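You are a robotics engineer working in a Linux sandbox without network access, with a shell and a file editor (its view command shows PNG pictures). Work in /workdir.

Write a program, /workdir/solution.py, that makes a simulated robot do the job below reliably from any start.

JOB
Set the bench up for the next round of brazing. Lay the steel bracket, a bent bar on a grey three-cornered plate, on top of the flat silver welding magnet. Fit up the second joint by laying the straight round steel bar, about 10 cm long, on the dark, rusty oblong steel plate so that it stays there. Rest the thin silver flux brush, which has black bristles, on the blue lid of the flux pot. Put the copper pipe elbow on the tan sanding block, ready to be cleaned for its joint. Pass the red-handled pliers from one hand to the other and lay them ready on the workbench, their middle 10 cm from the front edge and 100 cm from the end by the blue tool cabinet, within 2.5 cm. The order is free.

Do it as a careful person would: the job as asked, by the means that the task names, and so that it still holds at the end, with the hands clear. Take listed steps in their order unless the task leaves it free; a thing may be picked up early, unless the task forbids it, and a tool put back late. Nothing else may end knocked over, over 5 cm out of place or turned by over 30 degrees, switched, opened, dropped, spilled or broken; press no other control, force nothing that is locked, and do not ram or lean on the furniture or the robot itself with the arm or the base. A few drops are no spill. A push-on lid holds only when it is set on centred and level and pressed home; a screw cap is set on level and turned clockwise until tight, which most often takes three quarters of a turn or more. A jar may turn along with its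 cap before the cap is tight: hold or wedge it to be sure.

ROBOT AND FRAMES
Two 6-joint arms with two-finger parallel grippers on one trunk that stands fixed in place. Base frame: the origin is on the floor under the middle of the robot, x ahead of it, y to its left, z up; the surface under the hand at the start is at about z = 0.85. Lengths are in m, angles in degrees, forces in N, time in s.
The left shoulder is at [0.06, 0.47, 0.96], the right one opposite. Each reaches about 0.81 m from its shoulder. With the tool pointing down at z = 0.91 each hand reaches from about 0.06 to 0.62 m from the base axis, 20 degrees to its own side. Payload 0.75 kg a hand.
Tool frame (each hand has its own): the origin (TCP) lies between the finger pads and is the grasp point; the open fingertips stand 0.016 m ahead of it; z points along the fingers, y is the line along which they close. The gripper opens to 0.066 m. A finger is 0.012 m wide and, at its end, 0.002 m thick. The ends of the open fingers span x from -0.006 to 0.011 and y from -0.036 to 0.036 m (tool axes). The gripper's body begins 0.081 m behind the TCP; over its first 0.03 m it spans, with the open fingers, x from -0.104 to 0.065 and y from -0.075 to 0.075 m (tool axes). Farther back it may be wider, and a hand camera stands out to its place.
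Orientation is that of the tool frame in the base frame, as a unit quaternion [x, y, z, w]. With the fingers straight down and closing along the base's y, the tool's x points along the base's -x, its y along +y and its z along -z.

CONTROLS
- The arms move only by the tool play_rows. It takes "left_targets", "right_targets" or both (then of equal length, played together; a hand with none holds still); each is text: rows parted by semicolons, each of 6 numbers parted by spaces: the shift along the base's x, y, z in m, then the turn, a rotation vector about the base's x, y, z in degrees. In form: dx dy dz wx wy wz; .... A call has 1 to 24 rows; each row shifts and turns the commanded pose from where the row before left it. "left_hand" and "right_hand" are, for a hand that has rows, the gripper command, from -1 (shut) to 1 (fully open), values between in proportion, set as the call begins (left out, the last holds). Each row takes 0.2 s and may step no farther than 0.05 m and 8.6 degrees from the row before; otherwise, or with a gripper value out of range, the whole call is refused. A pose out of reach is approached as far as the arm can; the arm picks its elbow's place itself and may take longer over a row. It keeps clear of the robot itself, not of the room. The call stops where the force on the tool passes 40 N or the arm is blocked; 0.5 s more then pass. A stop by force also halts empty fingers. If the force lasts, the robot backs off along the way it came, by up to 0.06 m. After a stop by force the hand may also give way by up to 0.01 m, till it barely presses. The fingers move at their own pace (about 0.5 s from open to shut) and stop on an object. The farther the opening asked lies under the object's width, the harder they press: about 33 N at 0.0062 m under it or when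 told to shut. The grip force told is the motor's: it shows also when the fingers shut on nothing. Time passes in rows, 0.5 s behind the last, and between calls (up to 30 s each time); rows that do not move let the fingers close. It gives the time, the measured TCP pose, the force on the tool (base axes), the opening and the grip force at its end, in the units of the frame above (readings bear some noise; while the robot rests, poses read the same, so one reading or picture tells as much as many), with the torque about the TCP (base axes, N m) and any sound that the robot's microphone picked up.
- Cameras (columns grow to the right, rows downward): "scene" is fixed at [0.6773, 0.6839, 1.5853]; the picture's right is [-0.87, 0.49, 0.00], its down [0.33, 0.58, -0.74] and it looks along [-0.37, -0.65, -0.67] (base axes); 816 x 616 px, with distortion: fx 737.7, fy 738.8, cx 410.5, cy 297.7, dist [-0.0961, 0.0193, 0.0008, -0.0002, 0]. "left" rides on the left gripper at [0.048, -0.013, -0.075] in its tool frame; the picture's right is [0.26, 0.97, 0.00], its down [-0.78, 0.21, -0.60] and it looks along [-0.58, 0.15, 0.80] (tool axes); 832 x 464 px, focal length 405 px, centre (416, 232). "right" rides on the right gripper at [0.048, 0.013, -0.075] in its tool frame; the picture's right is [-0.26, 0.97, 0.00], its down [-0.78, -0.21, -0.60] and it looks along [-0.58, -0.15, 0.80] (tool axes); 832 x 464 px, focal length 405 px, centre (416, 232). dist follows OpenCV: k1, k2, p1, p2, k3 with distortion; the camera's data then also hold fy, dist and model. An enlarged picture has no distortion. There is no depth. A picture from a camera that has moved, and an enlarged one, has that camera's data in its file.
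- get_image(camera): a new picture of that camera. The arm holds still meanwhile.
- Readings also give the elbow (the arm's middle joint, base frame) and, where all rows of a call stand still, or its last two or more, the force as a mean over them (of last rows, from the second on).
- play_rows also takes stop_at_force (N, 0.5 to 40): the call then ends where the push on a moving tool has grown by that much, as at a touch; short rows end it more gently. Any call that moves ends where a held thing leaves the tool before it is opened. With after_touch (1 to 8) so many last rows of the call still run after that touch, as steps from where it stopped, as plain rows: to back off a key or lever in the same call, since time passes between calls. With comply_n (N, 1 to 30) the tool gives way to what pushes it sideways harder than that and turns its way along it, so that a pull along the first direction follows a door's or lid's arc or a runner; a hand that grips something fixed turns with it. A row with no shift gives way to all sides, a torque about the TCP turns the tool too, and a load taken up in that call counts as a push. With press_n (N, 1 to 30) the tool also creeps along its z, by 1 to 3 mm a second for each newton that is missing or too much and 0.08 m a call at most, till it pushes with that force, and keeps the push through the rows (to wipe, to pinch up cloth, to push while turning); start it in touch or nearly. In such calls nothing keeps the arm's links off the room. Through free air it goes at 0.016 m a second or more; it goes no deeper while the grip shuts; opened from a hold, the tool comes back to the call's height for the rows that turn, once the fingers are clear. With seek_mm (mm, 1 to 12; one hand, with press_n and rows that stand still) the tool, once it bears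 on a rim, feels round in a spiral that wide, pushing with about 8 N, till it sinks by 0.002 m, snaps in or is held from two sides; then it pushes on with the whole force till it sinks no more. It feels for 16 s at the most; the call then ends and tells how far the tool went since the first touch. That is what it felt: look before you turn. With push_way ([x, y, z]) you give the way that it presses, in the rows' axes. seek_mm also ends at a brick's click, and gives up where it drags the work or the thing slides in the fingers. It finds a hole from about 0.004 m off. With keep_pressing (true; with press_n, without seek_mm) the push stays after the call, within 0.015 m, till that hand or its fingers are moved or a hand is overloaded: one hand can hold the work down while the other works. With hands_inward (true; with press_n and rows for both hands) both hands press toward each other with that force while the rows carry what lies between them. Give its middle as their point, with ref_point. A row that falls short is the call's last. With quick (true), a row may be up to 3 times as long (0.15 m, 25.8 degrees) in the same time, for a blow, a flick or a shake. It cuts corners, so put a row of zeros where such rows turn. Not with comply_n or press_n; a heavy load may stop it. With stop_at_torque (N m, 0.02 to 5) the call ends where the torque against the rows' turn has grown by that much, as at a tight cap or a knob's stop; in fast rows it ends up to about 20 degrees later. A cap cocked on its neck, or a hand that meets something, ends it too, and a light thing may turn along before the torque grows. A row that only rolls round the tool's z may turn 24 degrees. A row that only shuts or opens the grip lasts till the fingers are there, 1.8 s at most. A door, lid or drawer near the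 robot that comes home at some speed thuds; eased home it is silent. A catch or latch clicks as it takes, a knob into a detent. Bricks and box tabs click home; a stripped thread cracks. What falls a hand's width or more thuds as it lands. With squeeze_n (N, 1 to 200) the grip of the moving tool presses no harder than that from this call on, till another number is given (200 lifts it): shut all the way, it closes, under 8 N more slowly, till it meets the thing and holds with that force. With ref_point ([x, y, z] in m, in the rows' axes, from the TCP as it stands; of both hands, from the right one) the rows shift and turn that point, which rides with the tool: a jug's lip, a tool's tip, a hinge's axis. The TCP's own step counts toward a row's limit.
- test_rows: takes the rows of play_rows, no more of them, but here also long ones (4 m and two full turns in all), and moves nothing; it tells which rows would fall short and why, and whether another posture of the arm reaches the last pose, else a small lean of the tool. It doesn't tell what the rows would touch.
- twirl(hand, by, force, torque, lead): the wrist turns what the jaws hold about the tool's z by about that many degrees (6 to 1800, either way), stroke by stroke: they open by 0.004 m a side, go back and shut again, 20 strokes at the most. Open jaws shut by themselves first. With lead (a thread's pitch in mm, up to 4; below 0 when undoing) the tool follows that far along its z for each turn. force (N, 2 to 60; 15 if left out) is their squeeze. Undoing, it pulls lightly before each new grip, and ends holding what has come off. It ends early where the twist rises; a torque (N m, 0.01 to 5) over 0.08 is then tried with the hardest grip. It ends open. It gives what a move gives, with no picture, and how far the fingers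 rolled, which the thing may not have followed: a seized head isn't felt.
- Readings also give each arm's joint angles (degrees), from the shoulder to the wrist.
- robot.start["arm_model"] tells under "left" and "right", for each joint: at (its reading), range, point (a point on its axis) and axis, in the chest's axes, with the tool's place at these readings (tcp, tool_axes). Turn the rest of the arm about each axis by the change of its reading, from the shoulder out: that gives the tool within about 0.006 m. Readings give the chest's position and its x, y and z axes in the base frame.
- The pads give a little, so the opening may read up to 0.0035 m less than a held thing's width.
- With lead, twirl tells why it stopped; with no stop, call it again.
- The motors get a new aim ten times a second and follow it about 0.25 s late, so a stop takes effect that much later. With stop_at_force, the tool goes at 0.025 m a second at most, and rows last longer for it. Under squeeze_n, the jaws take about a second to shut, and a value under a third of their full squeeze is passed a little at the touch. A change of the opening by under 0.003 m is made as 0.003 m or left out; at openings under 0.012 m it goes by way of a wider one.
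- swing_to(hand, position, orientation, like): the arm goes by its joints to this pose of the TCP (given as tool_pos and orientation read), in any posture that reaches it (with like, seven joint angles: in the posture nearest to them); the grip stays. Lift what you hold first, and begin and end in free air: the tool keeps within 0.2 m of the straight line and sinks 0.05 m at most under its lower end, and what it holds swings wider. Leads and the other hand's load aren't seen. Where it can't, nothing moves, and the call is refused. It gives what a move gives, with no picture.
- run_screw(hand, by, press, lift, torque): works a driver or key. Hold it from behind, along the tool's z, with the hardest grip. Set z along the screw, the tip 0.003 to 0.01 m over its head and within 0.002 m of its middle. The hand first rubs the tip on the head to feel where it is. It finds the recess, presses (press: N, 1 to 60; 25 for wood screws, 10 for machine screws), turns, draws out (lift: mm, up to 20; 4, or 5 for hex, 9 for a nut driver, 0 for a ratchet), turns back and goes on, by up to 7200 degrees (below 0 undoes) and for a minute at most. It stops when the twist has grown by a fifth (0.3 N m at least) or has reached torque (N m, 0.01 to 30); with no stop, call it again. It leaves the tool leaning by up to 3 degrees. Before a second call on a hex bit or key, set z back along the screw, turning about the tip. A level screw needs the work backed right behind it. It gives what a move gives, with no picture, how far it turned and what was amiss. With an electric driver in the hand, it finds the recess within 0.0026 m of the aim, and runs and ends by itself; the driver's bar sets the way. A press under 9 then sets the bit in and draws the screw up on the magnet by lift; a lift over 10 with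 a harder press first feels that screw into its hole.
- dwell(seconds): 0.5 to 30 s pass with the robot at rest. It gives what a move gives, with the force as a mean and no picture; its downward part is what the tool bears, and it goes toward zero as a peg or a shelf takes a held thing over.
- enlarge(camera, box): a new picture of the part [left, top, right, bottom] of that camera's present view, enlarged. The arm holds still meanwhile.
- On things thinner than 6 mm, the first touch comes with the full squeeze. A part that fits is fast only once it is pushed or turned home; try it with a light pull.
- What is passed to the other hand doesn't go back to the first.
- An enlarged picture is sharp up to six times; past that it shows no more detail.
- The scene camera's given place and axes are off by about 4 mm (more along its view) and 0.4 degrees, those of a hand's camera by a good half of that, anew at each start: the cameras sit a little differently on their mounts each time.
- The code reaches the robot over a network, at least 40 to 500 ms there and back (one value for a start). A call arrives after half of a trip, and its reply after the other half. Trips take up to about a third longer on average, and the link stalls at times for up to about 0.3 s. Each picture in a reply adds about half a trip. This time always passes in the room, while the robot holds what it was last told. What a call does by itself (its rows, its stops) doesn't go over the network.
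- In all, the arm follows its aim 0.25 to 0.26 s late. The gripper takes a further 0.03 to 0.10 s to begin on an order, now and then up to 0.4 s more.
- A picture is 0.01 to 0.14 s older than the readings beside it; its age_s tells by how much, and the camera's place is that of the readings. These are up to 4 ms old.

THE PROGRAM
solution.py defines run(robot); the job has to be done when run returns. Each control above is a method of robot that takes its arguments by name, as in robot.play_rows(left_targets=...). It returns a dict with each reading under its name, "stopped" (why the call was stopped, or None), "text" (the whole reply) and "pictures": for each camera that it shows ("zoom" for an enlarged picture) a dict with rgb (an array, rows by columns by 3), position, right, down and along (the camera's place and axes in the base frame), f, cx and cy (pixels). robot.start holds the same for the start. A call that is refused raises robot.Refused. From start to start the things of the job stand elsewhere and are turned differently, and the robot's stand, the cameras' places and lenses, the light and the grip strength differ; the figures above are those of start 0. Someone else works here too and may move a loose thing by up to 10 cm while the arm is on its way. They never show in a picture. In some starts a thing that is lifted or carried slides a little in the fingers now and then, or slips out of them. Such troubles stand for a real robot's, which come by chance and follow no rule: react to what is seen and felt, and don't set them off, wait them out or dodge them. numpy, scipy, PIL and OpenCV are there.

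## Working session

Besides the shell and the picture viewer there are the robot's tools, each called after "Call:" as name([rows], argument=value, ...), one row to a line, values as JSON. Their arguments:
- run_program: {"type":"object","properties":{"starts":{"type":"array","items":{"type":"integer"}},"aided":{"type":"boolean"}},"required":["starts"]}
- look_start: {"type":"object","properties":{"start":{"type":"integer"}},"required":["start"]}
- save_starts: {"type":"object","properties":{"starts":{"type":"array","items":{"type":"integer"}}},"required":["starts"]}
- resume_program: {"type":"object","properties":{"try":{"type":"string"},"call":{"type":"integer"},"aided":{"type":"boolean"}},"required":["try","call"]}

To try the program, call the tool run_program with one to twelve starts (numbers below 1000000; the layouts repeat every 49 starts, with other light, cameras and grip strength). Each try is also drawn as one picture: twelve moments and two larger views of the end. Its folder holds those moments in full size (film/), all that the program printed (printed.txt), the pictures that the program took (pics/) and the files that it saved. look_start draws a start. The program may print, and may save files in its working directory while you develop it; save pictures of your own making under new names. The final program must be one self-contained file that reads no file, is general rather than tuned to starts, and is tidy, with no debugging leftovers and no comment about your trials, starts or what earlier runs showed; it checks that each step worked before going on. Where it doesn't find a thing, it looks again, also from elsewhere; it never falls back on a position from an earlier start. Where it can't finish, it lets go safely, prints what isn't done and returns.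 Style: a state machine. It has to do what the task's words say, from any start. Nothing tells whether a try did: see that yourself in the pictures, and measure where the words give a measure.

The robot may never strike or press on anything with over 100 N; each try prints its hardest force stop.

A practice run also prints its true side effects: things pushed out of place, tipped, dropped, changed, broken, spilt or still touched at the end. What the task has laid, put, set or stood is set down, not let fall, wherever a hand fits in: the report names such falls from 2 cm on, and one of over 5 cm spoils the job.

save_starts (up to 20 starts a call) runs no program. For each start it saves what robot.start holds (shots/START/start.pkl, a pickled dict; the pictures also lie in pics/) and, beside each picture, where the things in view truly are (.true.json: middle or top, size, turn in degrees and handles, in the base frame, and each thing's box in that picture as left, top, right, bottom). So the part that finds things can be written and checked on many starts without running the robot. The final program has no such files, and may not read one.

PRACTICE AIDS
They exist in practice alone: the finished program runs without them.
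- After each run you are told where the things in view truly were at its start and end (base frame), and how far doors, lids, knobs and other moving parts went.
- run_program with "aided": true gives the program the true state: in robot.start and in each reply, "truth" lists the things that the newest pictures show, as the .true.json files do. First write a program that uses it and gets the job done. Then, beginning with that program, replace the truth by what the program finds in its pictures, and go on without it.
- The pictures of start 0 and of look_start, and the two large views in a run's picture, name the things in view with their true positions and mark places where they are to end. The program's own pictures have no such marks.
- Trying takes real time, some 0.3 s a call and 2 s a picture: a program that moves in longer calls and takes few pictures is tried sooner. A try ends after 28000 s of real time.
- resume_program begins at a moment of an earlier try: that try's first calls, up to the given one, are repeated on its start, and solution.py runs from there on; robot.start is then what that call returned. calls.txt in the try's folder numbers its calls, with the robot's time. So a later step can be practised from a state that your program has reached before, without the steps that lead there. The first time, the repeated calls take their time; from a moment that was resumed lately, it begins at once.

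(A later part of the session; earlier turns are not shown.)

Call:
run_program(starts=[15,9,13,33,34,35,36,37,38,39], aided=true)

```text
start 15: the program ran to its end; ended at 425 s after 240 calls; force stops 0; side effects: none; picture: runs/020_start15/film.png
truly, at the start (base frame, m): brazed steel bracket middle [0.373, -0.196, 0.855], turned 140.0 degrees; welding magnet top top [0.536, -0.16, 0.871], turned -120.0 degrees; round steel bar middle [0.384, 0.216, 0.853], turned -71.0 degrees; rusty steel plate middle [0.482, 0.251, 0.851], turned -4.0 degrees; flux brush middle [0.274, -0.04, 0.854], turned -164.0 degrees; flux pot lid middle [0.476, 0.0, 0.893], turned -90.0 degrees; copper elbow middle [0.506, 0.174, 0.862], turned 138.0 degrees; sanding block middle [0.553, 0.027, 0.865], turned 91.0 degrees; pliers middle [0.361, -0.313, 0.858], turned 0.0 degrees; workbench top top [0.6, -0.1, 0.85], turned -90.0 degrees; flux pot middle [0.476, 0.0, 0.873], turned -90.0 degrees; welding magnet middle [0.54, -0.163, 0.861], turned -90.0 degrees
truly, at the end (base frame, m): brazed steel bracket middle [0.536, -0.153, 0.876], turned 155.0 degrees; welding magnet top top [0.536, -0.16, 0.871], turned -120.0 degrees; round steel bar middle [0.483, 0.252, 0.856], turned -35.0 degrees; rusty steel plate middle [0.482, 0.251, 0.851], turned -4.0 degrees; flux brush middle [0.475, -0.005, 0.903], turned -107.0 degrees; flux pot lid middle [0.476, 0.001, 0.893], turned -90.0 degrees; copper elbow middle [0.558, 0.018, 0.892], turned 34.0 degrees; sanding block middle [0.553, 0.027, 0.865], turned 91.0 degrees; pliers middle [0.297, -0.202, 0.858], turned -91.0 degrees; workbench top top [0.6, -0.1, 0.85], turned -90.0 degrees
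The bench is set up.
goal [ 0.301  -0.2025  0.85  ] calls 240

start 9: the program ran to its end; ended at 390 s after 278 calls; force stops 0; side effects: none; picture: runs/020_start9/film.png
truly, at the start (base frame, m): brazed steel bracket middle [0.322, -0.197, 0.855], turned -60.0 degrees; welding magnet top top [0.49, -0.19, 0.871], turned -120.0 degrees; round steel bar middle [0.375, 0.195, 0.853], turned 0.0 degrees; rusty steel plate middle [0.406, 0.097, 0.851], turned 108.0 degrees; flux brush middle [0.331, 0.003, 0.854], turned 97.0 degrees; flux pot lid middle [0.43, -0.03, 0.893], turned -90.0 degrees; copper elbow middle [0.535, 0.115, 0.862], turned 43.0 degrees; sanding block middle [0.532, -0.021, 0.865], turned 56.0 degrees; pliers middle [0.489, -0.478, 0.858], turned 0.0 degrees; workbench top top [0.65, -0.1, 0.85], turned -90.0 degrees; flux pot middle [0.43, -0.03, 0.873], turned -90.0 degrees; welding magnet middle [0.494, -0.193, 0.861], turned -90.0 degrees; steel strip middle [0.667, 0.16, 0.915], turned -96.0 degrees; short bar offcut middle [0.645, 0.035, 0.853], turned -28.0 degrees; steel strip middle [0.665, 0.255, 0.915], turned -85.0 degrees; fire brick middle [0.69, 0.21, 0.882], turned -86.0 degrees
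truly, at the end (base frame, m): brazed steel bracket middle [0.492, -0.192, 0.876], turned -65.0 degrees; welding magnet top top [0.49, -0.19, 0.871], turned -120.0 degrees; round steel bar middle [0.409, 0.097, 0.856], turned -32.0 degrees; rusty steel plate middle [0.406, 0.097, 0.851], turned 108.0 degrees; flux brush middle [0.434, -0.025, 0.903], turned 66.0 degrees; flux pot lid middle [0.431, -0.029, 0.893], turned -90.0 degrees; copper elbow middle [0.532, -0.025, 0.892], turned 43.0 degrees; sanding block middle [0.532, -0.021, 0.865], turned 56.0 degrees; pliers middle [0.347, -0.204, 0.858], turned -60.0 degrees; workbench top top [0.65, -0.1, 0.85], turned -90.0 degrees; welding magnet middle [0.494, -0.193, 0.861], turned -90.0 degrees; flux pot middle [0.431, -0.029, 0.873], turned -90.0 degrees
truly, parts that move: vice jaw slides from 0 (shut) to 80 (open) mm: 0 at the start, 0 to 0 on the way, 0 at the end; vice screw bar turns from 0 (shut) to 200 (open) degrees: 0 at the start, 0 to 0 on the way, 0 at the end
pick: the right arm stopped: stopped in row 12 (right hand): the held thing left the tool; the commanded pose is now the measured one
The bench is set up.
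goal [ 0.344  -0.2041  0.85  ] calls 278

start 13: the program ran to its end; ended at 552 s after 311 calls; force stops 0; side effects: none; picture: runs/020_start13/film.png
truly, at the start (base frame, m): brazed steel bracket middle [0.403, -0.166, 0.855], turned -69.0 degrees; welding magnet top top [0.617, -0.06, 0.871], turned -120.0 degrees; round steel bar middle [0.499, 0.16, 0.853], turned -173.0 degrees; rusty steel plate middle [0.551, 0.338, 0.851], turned 64.0 degrees; flux brush middle [0.346, 0.082, 0.854], turned 160.0 degrees; flux pot lid middle [0.557, 0.1, 0.893], turned -90.0 degrees; copper elbow middle [0.691, 0.194, 0.862], turned -46.0 degrees; sanding block middle [0.687, 0.1, 0.865], turned 0.0 degrees; pliers middle [0.691, -0.195, 0.858], turned 0.0 degrees; workbench top top [0.6, 0.0, 0.85], turned -90.0 degrees; flux pot middle [0.557, 0.1, 0.873], turned -90.0 degrees; welding magnet middle [0.621, -0.063, 0.861], turned -90.0 degrees
truly, at the end (base frame, m): brazed steel bracket middle [0.599, -0.063, 0.876], turned -125.0 degrees; welding magnet top top [0.617, -0.06, 0.871], turned -120.0 degrees; round steel bar middle [0.553, 0.335, 0.856], turned -156.0 degrees; rusty steel plate middle [0.551, 0.338, 0.851], turned 64.0 degrees; flux brush middle [0.554, 0.106, 0.903], turned 139.0 degrees; flux pot lid middle [0.559, 0.099, 0.893], turned -90.0 degrees; copper elbow middle [0.687, 0.105, 0.892], turned -52.0 degrees; sanding block middle [0.687, 0.1, 0.865], turned 0.0 degrees; pliers middle [0.301, -0.099, 0.858], turned -110.0 degrees; workbench top top [0.6, 0.0, 0.85], turned -90.0 degrees
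truly, parts that move: gas knob turns from 0 (shut) to 180 (open) degrees: 0 at the start, 0 to 0 on the way, 0 at the end
approach: the pliers is not where it was
The bench is set up.
goal [ 0.294 -0.1    0.85 ] calls 311

start 33: the program ran to its end; ended at 924 s after 615 calls; force stops 0; side effects: none; picture: runs/020_start33/film.png
truly, at the start (base frame, m): brazed steel bracket middle [0.257, -0.102, 0.855], turned -6.0 degrees; welding magnet top top [0.44, -0.072, 0.871], turned -120.0 degrees; round steel bar middle [0.356, 0.223, 0.853], turned 18.0 degrees; rusty steel plate middle [0.441, 0.338, 0.851], turned 53.0 degrees; flux brush middle [0.275, 0.064, 0.854], turned 105.0 degrees; flux pot lid middle [0.38, 0.088, 0.893], turned -90.0 degrees; copper elbow middle [0.449, 0.234, 0.862], turned -73.0 degrees; sanding block middle [0.534, 0.063, 0.865], turned 164.0 degrees; pliers middle [0.317, -0.307, 0.858], turned 0.0 degrees; workbench top top [0.6, -0.1, 0.85], turned -90.0 degrees; welding magnet middle [0.444, -0.075, 0.861], turned -90.0 degrees; flux pot middle [0.38, 0.088, 0.873], turned -90.0 degrees; steel strip middle [0.617, 0.278, 0.915], turned -96.0 degrees; short bar offcut middle [0.595, 0.153, 0.853], turned -28.0 degrees; steel strip middle [0.615, 0.373, 0.915], turned -85.0 degrees; fire brick middle [0.64, 0.328, 0.882], turned -86.0 degrees
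truly, at the end (base frame, m): brazed steel bracket middle [0.44, -0.081, 0.876], turned -65.0 degrees; welding magnet top top [0.44, -0.072, 0.871], turned -120.0 degrees; round steel bar middle [0.349, 0.097, 0.902], turned 39.0 degrees; rusty steel plate middle [0.441, 0.338, 0.851], turned 53.0 degrees; flux brush middle [0.382, 0.083, 0.903], turned 52.0 degrees; flux pot lid middle [0.382, 0.089, 0.893], turned -90.0 degrees; copper elbow middle [0.531, 0.059, 0.892], turned 70.0 degrees; sanding block middle [0.534, 0.063, 0.865], turned 164.0 degrees; pliers middle [0.291, -0.202, 0.858], turned -50.0 degrees; workbench top top [0.6, -0.1, 0.85], turned -90.0 degrees; flux pot middle [0.382, 0.089, 0.873], turned -90.0 degrees; welding magnet middle [0.444, -0.075, 0.861], turned -90.0 degrees
truly, parts that move: gas knob turns from 0 (shut) to 180 (open) degrees: 0 at the start, 0 to 0 on the way, 0 at the end
approach: the round bar is not where it was
approach: the round bar is not where it was
approach: the round bar is not where it was
approach: the round bar is not where it was
approach: the round bar is not where it was
Not done: round bar
goal [ 0.294  -0.2055  0.85  ] calls 615

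start 34: the program ran to its end; ended at 358 s after 249 calls; force stops 0; side effects: none; picture: runs/020_start34/film.png
truly, at the start (base frame, m): brazed steel bracket middle [0.311, -0.093, 0.855], turned 90.0 degrees; welding magnet top top [0.44, -0.076, 0.871], turned -120.0 degrees; round steel bar middle [0.229, 0.368, 0.853], turned 67.0 degrees; rusty steel plate middle [0.349, 0.321, 0.851], turned -32.0 degrees; flux brush middle [0.293, 0.094, 0.854], turned -87.0 degrees; flux pot lid middle [0.38, 0.084, 0.893], turned -90.0 degrees; copper elbow middle [0.46, 0.189, 0.862], turned -75.0 degrees; sanding block middle [0.496, 0.061, 0.865], turned -22.0 degrees; pliers middle [0.431, -0.362, 0.858], turned 0.0 degrees; workbench top top [0.6, -0.05, 0.85], turned -90.0 degrees; flux pot middle [0.38, 0.084, 0.873], turned -90.0 degrees; welding magnet middle [0.444, -0.079, 0.861], turned -90.0 degrees; short bar offcut middle [0.595, 0.149, 0.853], turned -28.0 degrees; steel strip middle [0.617, 0.274, 0.915], turned -96.0 degrees
truly, at the end (base frame, m): brazed steel bracket middle [0.443, -0.072, 0.876], turned 135.0 degrees; welding magnet top top [0.44, -0.076, 0.871], turned -120.0 degrees; round steel bar middle [0.354, 0.325, 0.856], turned 108.0 degrees; rusty steel plate middle [0.349, 0.321, 0.851], turned -32.0 degrees; flux brush middle [0.386, 0.082, 0.903], turned -82.0 degrees; flux pot lid middle [0.38, 0.084, 0.893], turned -90.0 degrees; copper elbow middle [0.505, 0.057, 0.893], turned -71.0 degrees; sanding block middle [0.496, 0.061, 0.865], turned -22.0 degrees; pliers middle [0.298, -0.158, 0.858], turned -41.0 degrees; workbench top top [0.6, -0.05, 0.85], turned -90.0 degrees; flux pot middle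 [0.38, 0.084, 0.873], turned -90.0 degrees; welding magnet middle [0.444, -0.079, 0.861], turned -90.0 degrees
truly, parts that move: gas knob turns from 0 (shut) to 180 (open) degrees: 0 at the start, 0 to 0 on the way, 0 at the end
The bench is set up.
goal [ 0.301  -0.1496  0.85  ] calls 249

start 35: the program ran to its end; ended at 415 s after 258 calls; force stops 0; side effects: none; picture: runs/020_start35/film.png
truly, at the start (base frame, m): brazed steel bracket middle [0.441, -0.092, 0.855], turned 169.0 degrees; welding magnet top top [0.582, -0.06, 0.871], turned -120.0 degrees; round steel bar middle [0.309, 0.26, 0.853], turned 128.0 degrees; rusty steel plate middle [0.462, 0.363, 0.851], turned 171.0 degrees; flux brush middle [0.276, 0.07, 0.854], turned -48.0 degrees; flux pot lid middle [0.522, 0.1, 0.893], turned -90.0 degrees; copper elbow middle [0.671, 0.222, 0.862], turned -46.0 degrees; sanding block middle [0.652, 0.1, 0.865], turned 0.0 degrees; pliers middle [0.638, -0.282, 0.858], turned 0.0 degrees; workbench top top [0.6, 0.0, 0.85], turned -90.0 degrees; flux pot middle [0.522, 0.1, 0.873], turned -90.0 degrees; welding magnet middle [0.586, -0.063, 0.861], turned -90.0 degrees
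truly, at the end (base frame, m): brazed steel bracket middle [0.578, -0.061, 0.876], turned -156.0 degrees; welding magnet top top [0.582, -0.06, 0.871], turned -120.0 degrees; round steel bar middle [0.463, 0.359, 0.856], turned 132.0 degrees; rusty steel plate middle [0.462, 0.363, 0.851], turned 171.0 degrees; flux brush middle [0.523, 0.099, 0.903], turned -47.0 degrees; flux pot lid middle [0.523, 0.1, 0.893], turned -90.0 degrees; copper elbow middle [0.656, 0.099, 0.892], turned -49.0 degrees; sanding block middle [0.652, 0.099, 0.865], turned 0.0 degrees; pliers middle [0.305, -0.1, 0.858], turned 140.0 degrees; workbench top top [0.6, 0.0, 0.85], turned -90.0 degrees
truly, parts that move: gas knob turns from 0 (shut) to 180 (open) degrees: 0 at the start, 0 to 0 on the way, 0 at the end
The bench is set up.
goal [ 0.308 -0.09   0.85 ] calls 258

start 36: the program ran to its end; ended at 415 s after 274 calls; force stops 0; side effects: none; picture: runs/020_start36/film.png
truly, at the start (base frame, m): brazed steel bracket middle [0.282, -0.211, 0.855], turned -14.0 degrees; welding magnet top top [0.487, -0.16, 0.871], turned -120.0 degrees; round steel bar middle [0.262, 0.176, 0.853], turned 92.0 degrees; rusty steel plate middle [0.379, 0.113, 0.851], turned -171.0 degrees; flux brush middle [0.3, -0.055, 0.854], turned 77.0 degrees; flux pot lid middle [0.427, 0.0, 0.893], turned -90.0 degrees; copper elbow middle [0.481, 0.154, 0.862], turned 45.0 degrees; sanding block middle [0.543, 0.006, 0.865], turned 22.0 degrees; pliers middle [0.49, -0.464, 0.858], turned 0.0 degrees; workbench top top [0.6, -0.1, 0.85], turned -90.0 degrees; welding magnet middle [0.491, -0.163, 0.861], turned -90.0 degrees; flux pot middle [0.427, 0.0, 0.873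], turned -90.0 degrees; steel strip middle [0.664, 0.19, 0.915], turned -96.0 degrees; short bar offcut middle [0.642, 0.065, 0.853], turned -28.0 degrees; steel strip middle [0.662, 0.285, 0.915], turned -85.0 degrees; gas knob middle [0.658, -0.463, 1.18], turned to 0.0 degrees (shut 0.0, open 180.0)
truly, at the end (base frame, m): brazed steel bracket middle [0.487, -0.164, 0.876], turned -76.0 degrees; welding magnet top top [0.487, -0.16, 0.871], turned -120.0 degrees; round steel bar middle [0.38, 0.109, 0.856], turned 49.0 degrees; rusty steel plate middle [0.379, 0.113, 0.851], turned -171.0 degrees; flux brush middle [0.433, -0.003, 0.903], turned 69.0 degrees; flux pot lid middle [0.427, 0.0, 0.893], turned -90.0 degrees; copper elbow middle [0.544, 0.001, 0.892], turned 48.0 degrees; sanding block middle [0.543, 0.006, 0.865], turned 22.0 degrees; pliers middle [0.296, -0.2, 0.858], turned -51.0 degrees; workbench top top [0.6, -0.1, 0.85], turned -90.0 degrees; welding magnet middle [0.491, -0.163, 0.861], turned -90.0 degrees; flux pot middle [0.427, 0.0, 0.873], turned -90.0 degrees
truly, parts that move: gas knob turns from 0 (shut) to 180 (open) degrees: 0 at the start, 0 to 0 on the way, 0 at the end; igniter button slides from 0 (shut) to 6 (open) mm: -0 at the start, -0 to -0 on the way, -0 at the end
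The bench is set up.
goal [ 0.297  -0.1981  0.85  ] calls 274

start 37: the program ran to its end; ended at 492 s after 278 calls; force stops 0; side effects: none; picture: runs/020_start37/film.png
truly, at the start (base frame, m): brazed steel bracket middle [0.289, -0.268, 0.855], turned -1.0 degrees; welding magnet top top [0.494, -0.16, 0.871], turned -120.0 degrees; round steel bar middle [0.325, 0.1, 0.853], turned -158.0 degrees; rusty steel plate middle [0.367, 0.297, 0.851], turned 7.0 degrees; flux brush middle [0.234, 0.06, 0.854], turned 84.0 degrees; flux pot lid middle [0.434, 0.0, 0.893], turned -90.0 degrees; copper elbow middle [0.53, 0.141, 0.862], turned -54.0 degrees; sanding block middle [0.549, 0.011, 0.865], turned 165.0 degrees; pliers middle [0.554, -0.354, 0.858], turned 0.0 degrees; workbench top top [0.6, -0.1, 0.85], turned -90.0 degrees; flux pot middle [0.434, 0.0, 0.873], turned -90.0 degrees; welding magnet middle [0.498, -0.163, 0.861], turned -90.0 degrees; short bar offcut middle [0.649, 0.065, 0.853], turned -28.0 degrees; steel strip middle [0.671, 0.19, 0.915], turned -96.0 degrees; steel strip middle [0.669, 0.285, 0.915], turned -85.0 degrees; fire brick middle [0.694, 0.24, 0.882], turned -86.0 degrees
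truly, at the end (base frame, m): brazed steel bracket middle [0.497, -0.162, 0.876], turned -86.0 degrees; welding magnet top top [0.494, -0.16, 0.871], turned -120.0 degrees; round steel bar middle [0.37, 0.299, 0.856], turned -144.0 degrees; rusty steel plate middle [0.367, 0.297, 0.851], turned 7.0 degrees; flux brush middle [0.434, 0.006, 0.903], turned 78.0 degrees; flux pot lid middle [0.435, 0.001, 0.893], turned -90.0 degrees; copper elbow middle [0.55, 0.014, 0.892], turned -55.0 degrees; sanding block middle [0.549, 0.011, 0.865], turned 165.0 degrees; pliers middle [0.316, -0.194, 0.858], turned 123.0 degrees; workbench top top [0.6, -0.1, 0.85], turned -90.0 degrees; welding magnet middle [0.498, -0.163, 0.861], turned -90.0 degrees; gas cylinder middle [0.67, -0.5, 0.988], turned 18.0 degrees; gas knob middle [0.658, -0.463, 1.18], turned to 0.0 degrees (shut 0.0, open 180.0); flux pot middle [0.435, 0.001, 0.873], turned -90.0 degrees; gas torch head middle [0.686, -0.55, 1.207], turned 18.0 degrees; fire brick middle [0.88, -0.4, 0.882], turned -90.0 degrees
truly, parts that move: gas knob turns from 0 (shut) to 180 (open) degrees: 0 at the start, 0 to 0 on the way, 0 at the end
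pick: the round bar is not where it was
hand_over: the right arm stopped: stopped in row 3 (left hand): the held thing left the tool; the commanded pose is now the measured one
recover: the pliers has slipped
recover: the pliers has slipped
recover: the pliers has slipped
recover: the pliers has slipped
recover: the pliers has slipped
recover: the pliers has slipped
recover: the pliers has slipped
recover: the pliers has slipped
recover: the pliers has slipped
recover: the pliers has slipped
recover: the pliers has slipped
recover: the pliers has slipped
recover: the pliers has slipped
recover: the pliers has slipped
recover: the pliers has slipped
recover: the pliers has slipped
recover: the pliers has slipped
recover: the pliers has slipped
recover: the pliers has slipped
recover: the pliers has slipped
recover: the pliers has slipped
recover: the pliers has slipped
recover: the pliers has slipped
recover: the pliers has slipped
recover: the pliers has slipped
recover: the pliers has slipped
recover: the pliers has slipped
recover: the pliers has slipped
finish: the pliers has slipped
finish: the pliers has slipped
finish: the pliers has slipped
Not done: pliers
goal [ 0.306  -0.1997  0.85  ] calls 278

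start 38: the program ran to its end; ended at 554 s after 315 calls; force stops 0; side effects: none; picture: runs/020_start38/film.png
truly, at the start (base frame, m): brazed steel bracket middle [0.381, -0.105, 0.855], turned 44.0 degrees; welding magnet top top [0.594, -0.06, 0.871], turned -120.0 degrees; round steel bar middle [0.42, 0.334, 0.853], turned -164.0 degrees; rusty steel plate middle [0.546, 0.344, 0.851], turned -125.0 degrees; flux brush middle [0.307, 0.143, 0.854], turned -57.0 degrees; flux pot lid middle [0.534, 0.1, 0.893], turned -90.0 degrees; copper elbow middle [0.662, 0.28, 0.862], turned 69.0 degrees; sanding block middle [0.664, 0.1, 0.865], turned 0.0 degrees; pliers middle [0.66, -0.252, 0.858], turned 0.0 degrees; workbench top top [0.6, 0.0, 0.85], turned -90.0 degrees; welding magnet middle [0.598, -0.063, 0.861], turned -90.0 degrees; flux pot middle [0.534, 0.1, 0.873], turned -90.0 degrees; gas knob middle [0.658, -0.363, 1.18], turned to 0.0 degrees (shut 0.0, open 180.0)
truly, at the end (base frame, m): brazed steel bracket middle [0.588, -0.059, 0.876], turned -155.0 degrees; welding magnet top top [0.594, -0.06, 0.871], turned -120.0 degrees; round steel bar middle [0.547, 0.342, 0.856], turned -165.0 degrees; rusty steel plate middle [0.546, 0.344, 0.851], turned -125.0 degrees; flux brush middle [0.536, 0.1, 0.903], turned -56.0 degrees; flux pot lid middle [0.535, 0.099, 0.893], turned -90.0 degrees; copper elbow middle [0.662, 0.102, 0.892], turned 58.0 degrees; sanding block middle [0.665, 0.099, 0.865], turned 0.0 degrees; pliers middle [0.31, -0.106, 0.858], turned 79.0 degrees; workbench top top [0.6, 0.0, 0.85], turned -90.0 degrees
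truly, parts that move: gas knob turns from 0 (shut) to 180 (open) degrees: 0 at the start, 0 to 0 on the way, 0 at the end
pick: the right arm stopped: stopped in row 8 (right hand): the held thing left the tool; the commanded pose is now the measured one
The bench is set up.
goal [ 0.301  -0.0965  0.85  ] calls 315

start 39: the program ran to its end; ended at 597 s after 286 calls; force stops 0; side effects: none; picture: runs/020_start39/film.png
truly, at the start (base frame, m): brazed steel bracket middle [0.438, -0.048, 0.855], turned 89.0 degrees; welding magnet top top [0.626, -0.06, 0.871], turned -120.0 degrees; round steel bar middle [0.459, 0.31, 0.853], turned -127.0 degrees; rusty steel plate middle [0.541, 0.195, 0.851], turned 8.0 degrees; flux brush middle [0.334, 0.107, 0.854], turned 118.0 degrees; flux pot lid middle [0.566, 0.1, 0.893], turned -90.0 degrees; copper elbow middle [0.575, 0.291, 0.862], turned 47.0 degrees; sanding block middle [0.696, 0.1, 0.865], turned 0.0 degrees; pliers middle [0.495, -0.173, 0.858], turned 0.0 degrees; workbench top top [0.6, 0.0, 0.85], turned -90.0 degrees; flux pot middle [0.566, 0.1, 0.873], turned -90.0 degrees; welding magnet middle [0.63, -0.063, 0.861], turned -90.0 degrees
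truly, at the end (base frame, m): brazed steel bracket middle [0.612, -0.064, 0.876], turned -126.0 degrees; welding magnet top top [0.626, -0.06, 0.871], turned -120.0 degrees; round steel bar middle [0.548, 0.198, 0.856], turned -151.0 degrees; rusty steel plate middle [0.541, 0.195, 0.851], turned 8.0 degrees; flux brush middle [0.542, 0.105, 0.903], turned 156.0 degrees; flux pot lid middle [0.566, 0.1, 0.893], turned -90.0 degrees; copper elbow middle [0.694, 0.092, 0.892], turned 63.0 degrees; sanding block middle [0.696, 0.1, 0.865], turned 0.0 degrees; pliers middle [0.306, -0.104, 0.858], turned 79.0 degrees; workbench top top [0.6, 0.0, 0.85], turned -90.0 degrees
truly, parts that move: gas knob turns from 0 (shut) to 180 (open) degrees: 0 at the start, 0 to 0 on the way, 0 at the end
The bench is set up.
goal [ 0.309  -0.0967  0.85  ] calls 286
```

```bash
cd /workdir; grep -v "reg doubt\|learn\|again\|search" runs/020_start33/log.txt | cut -c1-220 | head -120
```

```text
0| == map_bench t=0 cpu=0
12|  edge 0.19399999999999998
20| front 0.19399999999999998
20| == choose t=29 cpu=33
20| plan bracket 5.0 r g0 t24 l0 o24 > None (434.5 -82.5 21.0 y-70)
20| == approach t=29 cpu=33
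25|  follow bracket moved 1.6 (250.9 -107.3 0.0 y-7)
25| == pick t=62 cpu=35
28|  follow bracket moved 4.0 (252.6 -106.6 0.0 y-8)
35|  touch r off -3.4 -0.1 3.4 / 0.1 0.3 0.3 F [2.0, 0.8, 10.7] calls 7
37|  grip r 0 -> 5.4 33.1
38| == deliver t=80 cpu=35
43|  follow welding magnet moved 1.0 (440.9 -78.7 0.0 y-90)
43| == set_down t=86 cpu=36
48|  touch r off 1.0 0.4 6.6 / 0.7 -0.1 -0.3 F [-7.5, -7.7, 7.7] calls 5
51| == inspect t=98 cpu=36
56|  follow welding magnet moved 0.5 (440.6 -78.4 0.0 y-90)
56|  follow bracket moved 12.0 (436.8 -85.6 21.0 y-64)
56| == survey t=104 cpu=38
57| == choose t=104 cpu=38
57| plan round bar 9.3 l g0 t0 l0 o26 > None (437.4 335.4 3.0 y23)
57| plan copper elbow 6.6 l g0 t24 l0 o36 > None (532.4 57.3 30.0 y75)
57| == approach t=104 cpu=41
60|  follow copper elbow moved 4.6 (446.8 230.4 0.0 y-67)
60| == pick t=114 cpu=41
64|  follow copper elbow moved 2.3 (445.3 230.1 0.0 y-66)
70|  touch l off -0.4 -1.7 1.5 / -0.3 -0.1 0.1 F [17.3, -4.8, 15.1] calls 6
72|  grip l 0 -> 23.8 33.1
73| == deliver t=129 cpu=42
79|  follow sanding block moved 1.6 (533.9 57.9 0.0 y163)
79| == set_down t=138 cpu=43
86|  touch l off 1.7 0.9 1.0 / -0.2 -0.4 -0.2 F [3.2, -2.3, 8.2] calls 7
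89| == inspect t=150 cpu=43
94|  follow sanding block moved 1.5 (534.3 58.9 0.0 y164)
94|  follow copper elbow moved 6.9 (529.5 56.0 30.0 y69)
94| == survey t=156 cpu=43
96| == choose t=156 cpu=44
96| plan round bar 9.3 l g0 t0 l0 o26 > None (437.4 335.4 3.0 y23)
96| == measure_bench t=156 cpu=45
106|  edge 0.5920000000000001
106|  edge 0.19
108|  edge None
110|  edge 0.799
110|  edge None
110| goal [ 0.294      -0.20546106  0.85      ] scene err [-1.9  1.1 -0.3  0.3 -0.9  0.2]
110| == choose t=175 cpu=49
110| plan round bar 9.3 l g0 t0 l0 o26 > None (437.4 335.4 3.0 y23)
110| plan pliers 5.5 r g3 t-24 l0 o66 > l g2 t42 l0 o66 (297.1 -202.9 0.0 y-50)
110| == approach t=175 cpu=54
115|  follow pliers moved 0.8 (313.6 -305.0 0.0 y0)
115| == pick t=192 cpu=55
118|  follow pliers moved 103.0 (289.1 -254.7 0.0 y-29)
118| == choose t=195 cpu=56
118| plan round bar 9.3 l g0 t0 l0 o26 > None (437.4 335.4 3.0 y23)
118| plan pliers 5.4 r g3 t-24 l0 o66 > l g2 t42 l0 o66 (297.1 -202.9 0.0 y-50)
118| == approach t=195 cpu=60
121|  follow pliers moved 9.2 (287.3 -250.6 0.0 y-31)
121| == pick t=203 cpu=61
124|  follow pliers moved 1.6 (286.3 -249.7 0.0 y-32)
130|  touch r off -1.1 -0.3 2.4 / 0.0 0.2 0.2 F [1.5, -2.5, 15.5] calls 6
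132|  grip r 0 -> 48.2 33.0
133| == hand_over t=217 cpu=61
140|  inhand pliers c0.68 s1.31 -5.9 0.0 0.1 / 0.0 1.1 0.0
143|  grip l 0 -> 54.0 33.2
148| == deliver t=243 cpu=62
151| == set_down t=243 cpu=63
158|  touch l off 3.7 0.2 5.4 / -0.7 -0.3 0.3 F [1.2, -8.1, 7.1] calls 7
162| == inspect t=257 cpu=63
167|  follow pliers moved 10.9 (305.6 -206.4 0.0 y-49)
167| == survey t=263 cpu=65
169| == choose t=263 cpu=65
169| plan round bar 9.3 l g0 t0 l0 o26 > None (437.4 335.4 3.0 y23)
169| plan pliers 3.3 l g1 t42 l0 o66 > None (297.1 -202.9 0.0 y-50)
169| == approach t=263 cpu=68
173|  follow pliers moved 0.5 (305.4 -206.0 0.0 y-49)
173| == pick t=274 cpu=69
176|  follow pliers moved 8.5 (310.5 -211.6 0.0 y-48)
182|  touch l off 1.0 1.4 0.7 / 0.2 -0.2 0.2 F [-3.5, 8.9, 7.7] calls 6
184|  grip l 0 -> 53.6 32.9
186| == deliver t=290 cpu=69
190| == set_down t=292 cpu=70
199|  touch l off 0.0 -2.7 2.2 / -0.4 -0.6 -0.1 F [1.3, -3.3, 7.7] calls 9
203| == inspect t=306 cpu=70
209|  follow pliers moved 5.4 (291.9 -203.3 0.0 y-50)
209| == survey t=313 cpu=72
211| == choose t=313 cpu=72
211| plan round bar 9.3 l g0 t0 l0 o26 > None (437.4 335.4 3.0 y23)
211| plan flux brush 0.0 l g0 t0 l0 o26 > None (377.5 85.4 49.0 y22)
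211| == approach t=313 cpu=75
214|  follow flux brush moved 1.1 (374.0 227.7 0.0 y17)
214| == pick t=324 cpu=77
217|  follow flux brush moved 3.9 (371.3 227.7 0.0 y18)
223|  touch l off -0.1 0.2 2.0 / 0.0 0.3 0.2 F [2.0, -1.6, 13.5] calls 6
225|  grip l 0 -> 5.0 33.2
226| == deliver t=339 cpu=77
230|  follow flux pot moved 1.2 (376.6 84.6 0.0 y-8)
230| == set_down t=342 cpu=78
236|  touch l off -1.8 -1.0 2.2 / -0.3 0.4 -0.2 F [3.9, -7.2, 14.5] calls 6
239| == inspect t=354 cpu=78
244|  follow flux pot moved 1.9 (376.2 86.2 0.0 y-8)
244|  follow flux brush moved 236.4 (268.0 61.1 0.0 y105)
244| == survey t=361 cpu=81
245| == choose t=361 cpu=81
245| plan round bar 9.3 l g0 t0 l0 o26 > None (437.4 335.4 3.0 y23)
245| plan flux brush 0.0 l g0 t0 l0 o26 > None (375.8 88.2 49.0 y102)
245| == approach t=361 cpu=84
248|  follow flux brush moved 4.0 (269.9 58.3 0.0 y105)
248| == pick t=370 cpu=85
251|  follow flux brush moved 0.7 (269.9 58.2 0.0 y105)
257|  touch l off 2.5 0.0 1.6 / -0.0 -0.4 -0.2 F [-4.0, 11.3, 9.0] calls 6
259|  grip l 0 -> 5.8 33.2
260| == deliver t=385 cpu=86
264|  follow flux pot moved 0.5 (376.4 86.1 0.0 y-8)
264| == set_down t=389 cpu=87
267|  touch l off -0.5 -3.2 8.7 / -1.0 0.0 0.1 F [10.0, -13.1, 17.8] calls 3
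270| == inspect t=398 cpu=87
275|  follow flux pot moved 0.2 (376.4 86.1 0.0 y-8)
275|  follow flux brush moved 107.7 (285.7 92.8 0.0 y99)
275| == survey t=404 cpu=90
276| == choose t=404 cpu=90
```

View /workdir/runs/020_start33/film.png

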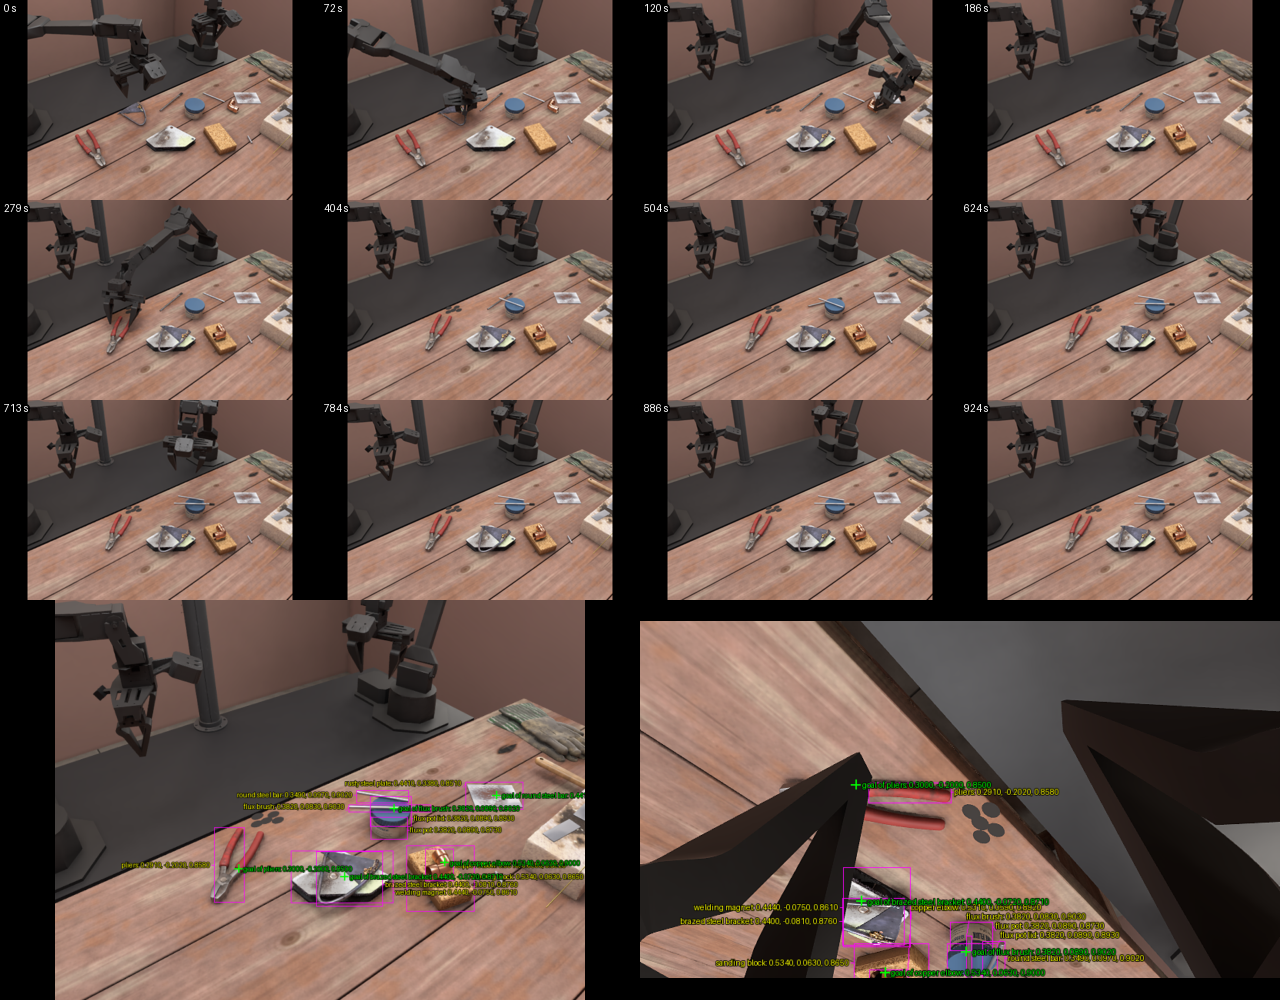

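```bash
cd /workdir; head -70 runs/020_start33/log.txt | cut -c1-200; cat tools/vw.py; cat tools/t_cache.py; cat tools/mkcache.py; ls cache
```

```text
0| == map_bench t=0 cpu=0
12|  edge 0.19399999999999998
12|   search flux pot c0.80 s1.00 m0.50 (376.1 85.2 0.0 y1)
12|   search sanding block c0.75 s1.00 m0.45 (533.7 58.0 0.0 y164)
12|   search pliers c0.76 s1.00 m0.46 (312.7 -305.3 0.0 y1)
12|   search welding magnet c0.76 s1.00 m0.46 (440.2 -78.7 0.0 y-90)
12|   search fire brick c0.68 s0.49 m0.19 (639.2 324.9 0.0 y94)
12|   search steel plate c0.79 s1.00 m0.49 (437.9 335.6 0.0 y53)
12|   search bracket c0.68 s1.00 m0.38 (251.0 -107.1 0.0 y-8)
12|   search copper elbow c0.68 s1.00 m0.38 (446.5 229.1 0.0 y-73)
12|   search copper elbow c0.44 s1.00 m0.14 (565.9 19.7 30.0 y-10)
12|   search flux brush c0.77 s1.00 m0.47 (267.8 61.8 0.0 y105)
12|   search round bar c0.81 s1.00 m0.51 (349.3 222.1 0.0 y17)
12|   search round bar c0.62 s1.00 m0.32 (413.3 348.7 3.0 y53)
14|  reg doubt 7.6 h 284 area 488 share 0.96 sd 2.1 2.8 2.4
14|  learn l True moved -3.0 8.5 4.3 / 1.8 2.0 -0.7  left 0.6 -0.2 0.9
16|  reg doubt 1.5 h 286 area 611 share 0.94 sd 2.3 2.9 2.0
16|  learn l True moved 0.9 -1.4 0.9 / -0.0 0.1 -0.1  left 0.4 -0.3 0.8
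18|  reg doubt 7.7 h 289 area 523 share 0.91 sd 2.5 4.2 2.5
18|  learn r True moved -6.9 -12.8 5.3 / -1.0 2.3 0.1  left 0.8 -1.3 1.2
20|  reg doubt 1.8 h 282 area 445 share 0.90 sd 2.7 3.7 2.3
20|  learn r True moved 2.4 -1.0 1.1 / 0.1 0.3 0.0  left 1.0 -0.7 1.1
20|   search flux pot c0.77 s1.22 m0.57 (375.6 84.7 0.0 y-8)
20|   search sanding block c0.74 s1.06 m0.46 (533.6 58.0 0.0 y165)
20|   search pliers c0.76 s2.50 m1.15 (313.8 -305.2 0.0 y1)
20|   search welding magnet c0.76 s1.27 m0.59 (440.2 -78.4 0.0 y-90)
20|   search fire brick c0.61 s2.00 m0.61 (638.8 325.2 0.0 y94)
20|   search steel plate c0.72 s3.00 m1.27 (437.4 335.4 0.0 y53)
20|   search bracket c0.68 s1.00 m0.38 (251.0 -107.1 0.0 y-8)
20|   search copper elbow c0.69 s2.00 m0.78 (446.5 229.1 0.0 y-72)
20|   search copper elbow c0.45 s1.00 m0.15 (566.0 19.7 30.0 y-10)
20|   search flux brush c0.75 s1.63 m0.73 (374.4 227.2 0.0 y18)
20|   search round bar c0.45 s0.59 m0.09 (820.3 511.3 0.0 y94)
20|   search round bar c0.42 s3.00 m0.37 (419.1 347.7 3.0 y67)
20|   search round bar c0.62 s1.00 m0.32 (413.0 348.7 3.0 y52)
20| front 0.19399999999999998
20| == choose t=29 cpu=33
20| plan bracket 5.0 r g0 t24 l0 o24 > None (434.5 -82.5 21.0 y-70)
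20| == approach t=29 cpu=33
25|  reg doubt 2.6 h 183 area 180 share 0.96 sd 2.7 2.7 1.7
25|  learn r True moved -0.7 -2.4 -1.6 / 0.3 0.5 -0.0  left 0.4 -0.6 -0.4
25|   again bracket c0.71 s0.88 d0.0
25|   again bracket c0.71 s0.88 d0.0
25|   search bracket c0.71 s0.88 m0.36 (250.9 -107.3 0.0 y-7)
25|  follow bracket moved 1.6 (250.9 -107.3 0.0 y-7)
25| == pick t=62 cpu=35
28|  reg doubt 1.7 h 102 area 47 share 0.86 sd 3.9 3.5 3.9
28|  learn r True moved -1.6 -0.0 -0.2 / 0.0 -0.0 0.1  left -0.7 -0.0 -0.8
28|   again bracket c0.70 s0.45 d1.9
28|  follow bracket moved 4.0 (252.6 -106.6 0.0 y-8)
35|  touch r off -3.4 -0.1 3.4 / 0.1 0.3 0.3 F [2.0, 0.8, 10.7] calls 7
37|  grip r 0 -> 5.4 33.1
38| == deliver t=80 cpu=35
42|  reg doubt 1.5 h 168 area 226 share 0.96 sd 1.8 2.1 1.8
42|  learn r True moved 1.5 1.5 -0.8 / 0.1 0.4 0.1  left 0.9 0.2 0.0
43|   again welding magnet c0.76 s0.68 d0.8
43|   again welding magnet c0.76 s0.68 d0.8
43|   search welding magnet c0.76 s0.68 m0.31 (440.7 -78.6 0.0 y-90)
43|  follow welding magnet moved 1.0 (440.9 -78.7 0.0 y-90)
43| == set_down t=86 cpu=36
48|  touch r off 1.0 0.4 6.6 / 0.7 -0.1 -0.3 F [-7.5, -7.7, 7.7] calls 5
51| == inspect t=98 cpu=36
54|  reg doubt 1.0 h 176 area 207 share 0.96 sd 1.9 1.7 1.5
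54|  learn r True moved 0.7 0.1 -0.2 / 0.0 0.0 0.0  left 0.6 0.2 -0.1
56|   again welding magnet c0.75 s0.80 d0.5
56|  follow welding magnet moved 0.5 (440.6 -78.4 0.0 y-90)
56|   again bracket c0.65 s1.89 d3.2
56|   again bracket c0.65 s1.89 d3.2
56|   search bracket c0.46 s0.40 m0.06 (445.7 -72.6 0.0 y-74)
56|   search bracket c0.65 s1.88 m0.65 (436.2 -84.5 21.0 y-66)
"""vw.py run n...: rebuilds the recorded views (as used) and draws the known things in them"""
import sys,pickle; sys.path.insert(0,'/workdir/tools')
import devhook,sol,cv2,numpy as np
def recs(run):
    with open(run+'/views.pkl','rb') as f:
        while True:
            try: yield pickle.load(f)
            except EOFError: return
def pictures(run,ns):
    out={}
    with open(run+'/calls.pkl','rb') as f:
        for i in range(max(ns)+1):
            c=pickle.load(f)
            if i in ns: out[i]=c
    return out
SH={s.name:s for s in (*sol.SEARCH_ORDER,sol.TORCH)}
def view(rec,call):
    name,k,r=call; cam='zoom' if name=='enlarge' else k['camera']
    v=sol.View.of(r['pictures'][cam],.6 if cam=='scene' else 1.0); v.tone=v.tone+(rec['t00']-v.tone[5,5])
    v.seen=np.unpackbits(rec['seen'])[:v.seen.size].reshape(v.seen.shape).astype(np.float32); v.pose=rec['pose']; return v
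def get(run,ns):
    R={r['n']:r for r in recs(run) if r['n'] in ns}; C=pictures(run,ns); return [(R[n],view(R[n],C[n])) for n in ns]
if __name__=='__main__':
    ims=[]
    for rec,v in get(sys.argv[1],list(map(int,sys.argv[2:]))):
        im=devhook.draw(vars(sol),v,[(SH[k],p) for k,p in rec['things'].items()]); ims.append(cv2.resize(im,(832,int(im.shape[0]*832/im.shape[1]))))
    h=max(i.shape[0] for i in ims); ims=[np.pad(i,((0,h-i.shape[0]),(0,0),(0,0))) for i in ims]+[np.zeros((h,832,3),np.uint8)]*(len(ims)%2)
    cv2.imwrite('/tmp/vw.png',np.vstack([np.hstack(ims[i:i+2]) for i in range(0,len(ims),2)]))
import sys,glob,time; sys.path.insert(0,'/workdir/tools')
from mkcache import read
from sol import *
from t_plan import NAMES
for f in sorted(glob.glob('/workdir/cache/*'))[int(sys.argv[1])::2]:
    top,views,T=read(f); E=Eyes.__new__(Eyes); E.things={}; t0=time.time(); E.find_all([top]+views); t0=time.time()-t0; line='%-12s'%f[15:-4]; w=np.array(T['workbench top']['top'])
    for sh in SEARCH_ORDER:
        t=T.get(NAMES[sh.name])
        if sh in E.things:
            c=E.look_again(sh,[top]+views).clearness; d=np.linalg.norm(E.things[sh][:2,3]-t['centre'][:2]) if t else 0
            line+=' %s %2.0f%s'%(sh.name.split()[-1][:3],c*100,'!' if d>.025 else '')
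        else: line+=' %s --'%sh.name.split()[-1][:3]
        if 0:
            g=sh.search([E.others_out(v,()) for v in [top]+views],WORK_AREA) if sh in (BAR,BRUSH) else None; line+='/%2.0f'%(g.clearness*100 if g and g.share>.3 else 0)
    print(line,'%.0fs'%t0,*[((E.things[s][:2,3]-w[:2])*1000).round() if s in E.things else '--' for s in (TORCH,BRICK)],flush=True)
"""cache/<run>.pkl: the map and the first hand views of recorded runs, with the truth"""
import sys,os,pickle; sys.path.insert(0,'/workdir/tools')
import sol,devhook,vw,numpy as np
from mapcache import true_things
class Short(devhook.Replay):
    def __init__(s,run):
        s.L=[]; s.n=0; s.t=0; s.upto=10**9; s.truth={}
        with open(run+'/calls.pkl','rb') as f:
            for i in range(16): s.L.append(pickle.load(f))
        s.start=s.L[0][2]
pack=lambda v:(v.tone.astype(np.float16),v.seen>0,v.pose,v.lens,v.distortion)
unpack=lambda t:sol.View(t[0].astype(np.float32),t[1].astype(np.float32),*t[2:])
def read(f):
    d=pickle.load(open(f,'rb')); return unpack(d[0]),[unpack(x) for x in d[1]],d[2]
if __name__=='__main__':
  for run in sys.argv[1:]:
    out='/workdir/cache/'+os.path.basename(run)+'.pkl'
    if os.path.exists(out): continue
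    r=Short(run); job=sol.Job(r)
    while r.L[r.n+1][0]!='get_image':
        r.n+=1
        if isinstance(r.L[r.n][2],dict): job.arms[0].readings.update(r.L[r.n][2])
    top=job.eyes.from_above(sol.MAP_AREA)
    ns=[x['n'] for x in vw.recs(run) if x['state']=='map_bench' and x['n']>r.n]
    pickle.dump((pack(top),[pack(v) for _,v in vw.get(run,ns)],true_things(run)),open(out,'wb')); print(run,ns)
016_start2.pkl
016_start20.pkl
016_start23.pkl
016_start5.pkl
016_start7.pkl
016_start8.pkl
017_start10.pkl
017_start11.pkl
017_start13.pkl
017_start14.pkl
017_start17.pkl
017_start18.pkl
017_start22.pkl
017_start9.pkl
018_start12.pkl
018_start15.pkl
018_start16.pkl
018_start19.pkl
018_start21.pkl
018_start24.pkl
018_start25.pkl
018_start26.pkl
018_start27.pkl
018_start28.pkl
018_start30.pkl
018_start32.pkl
```

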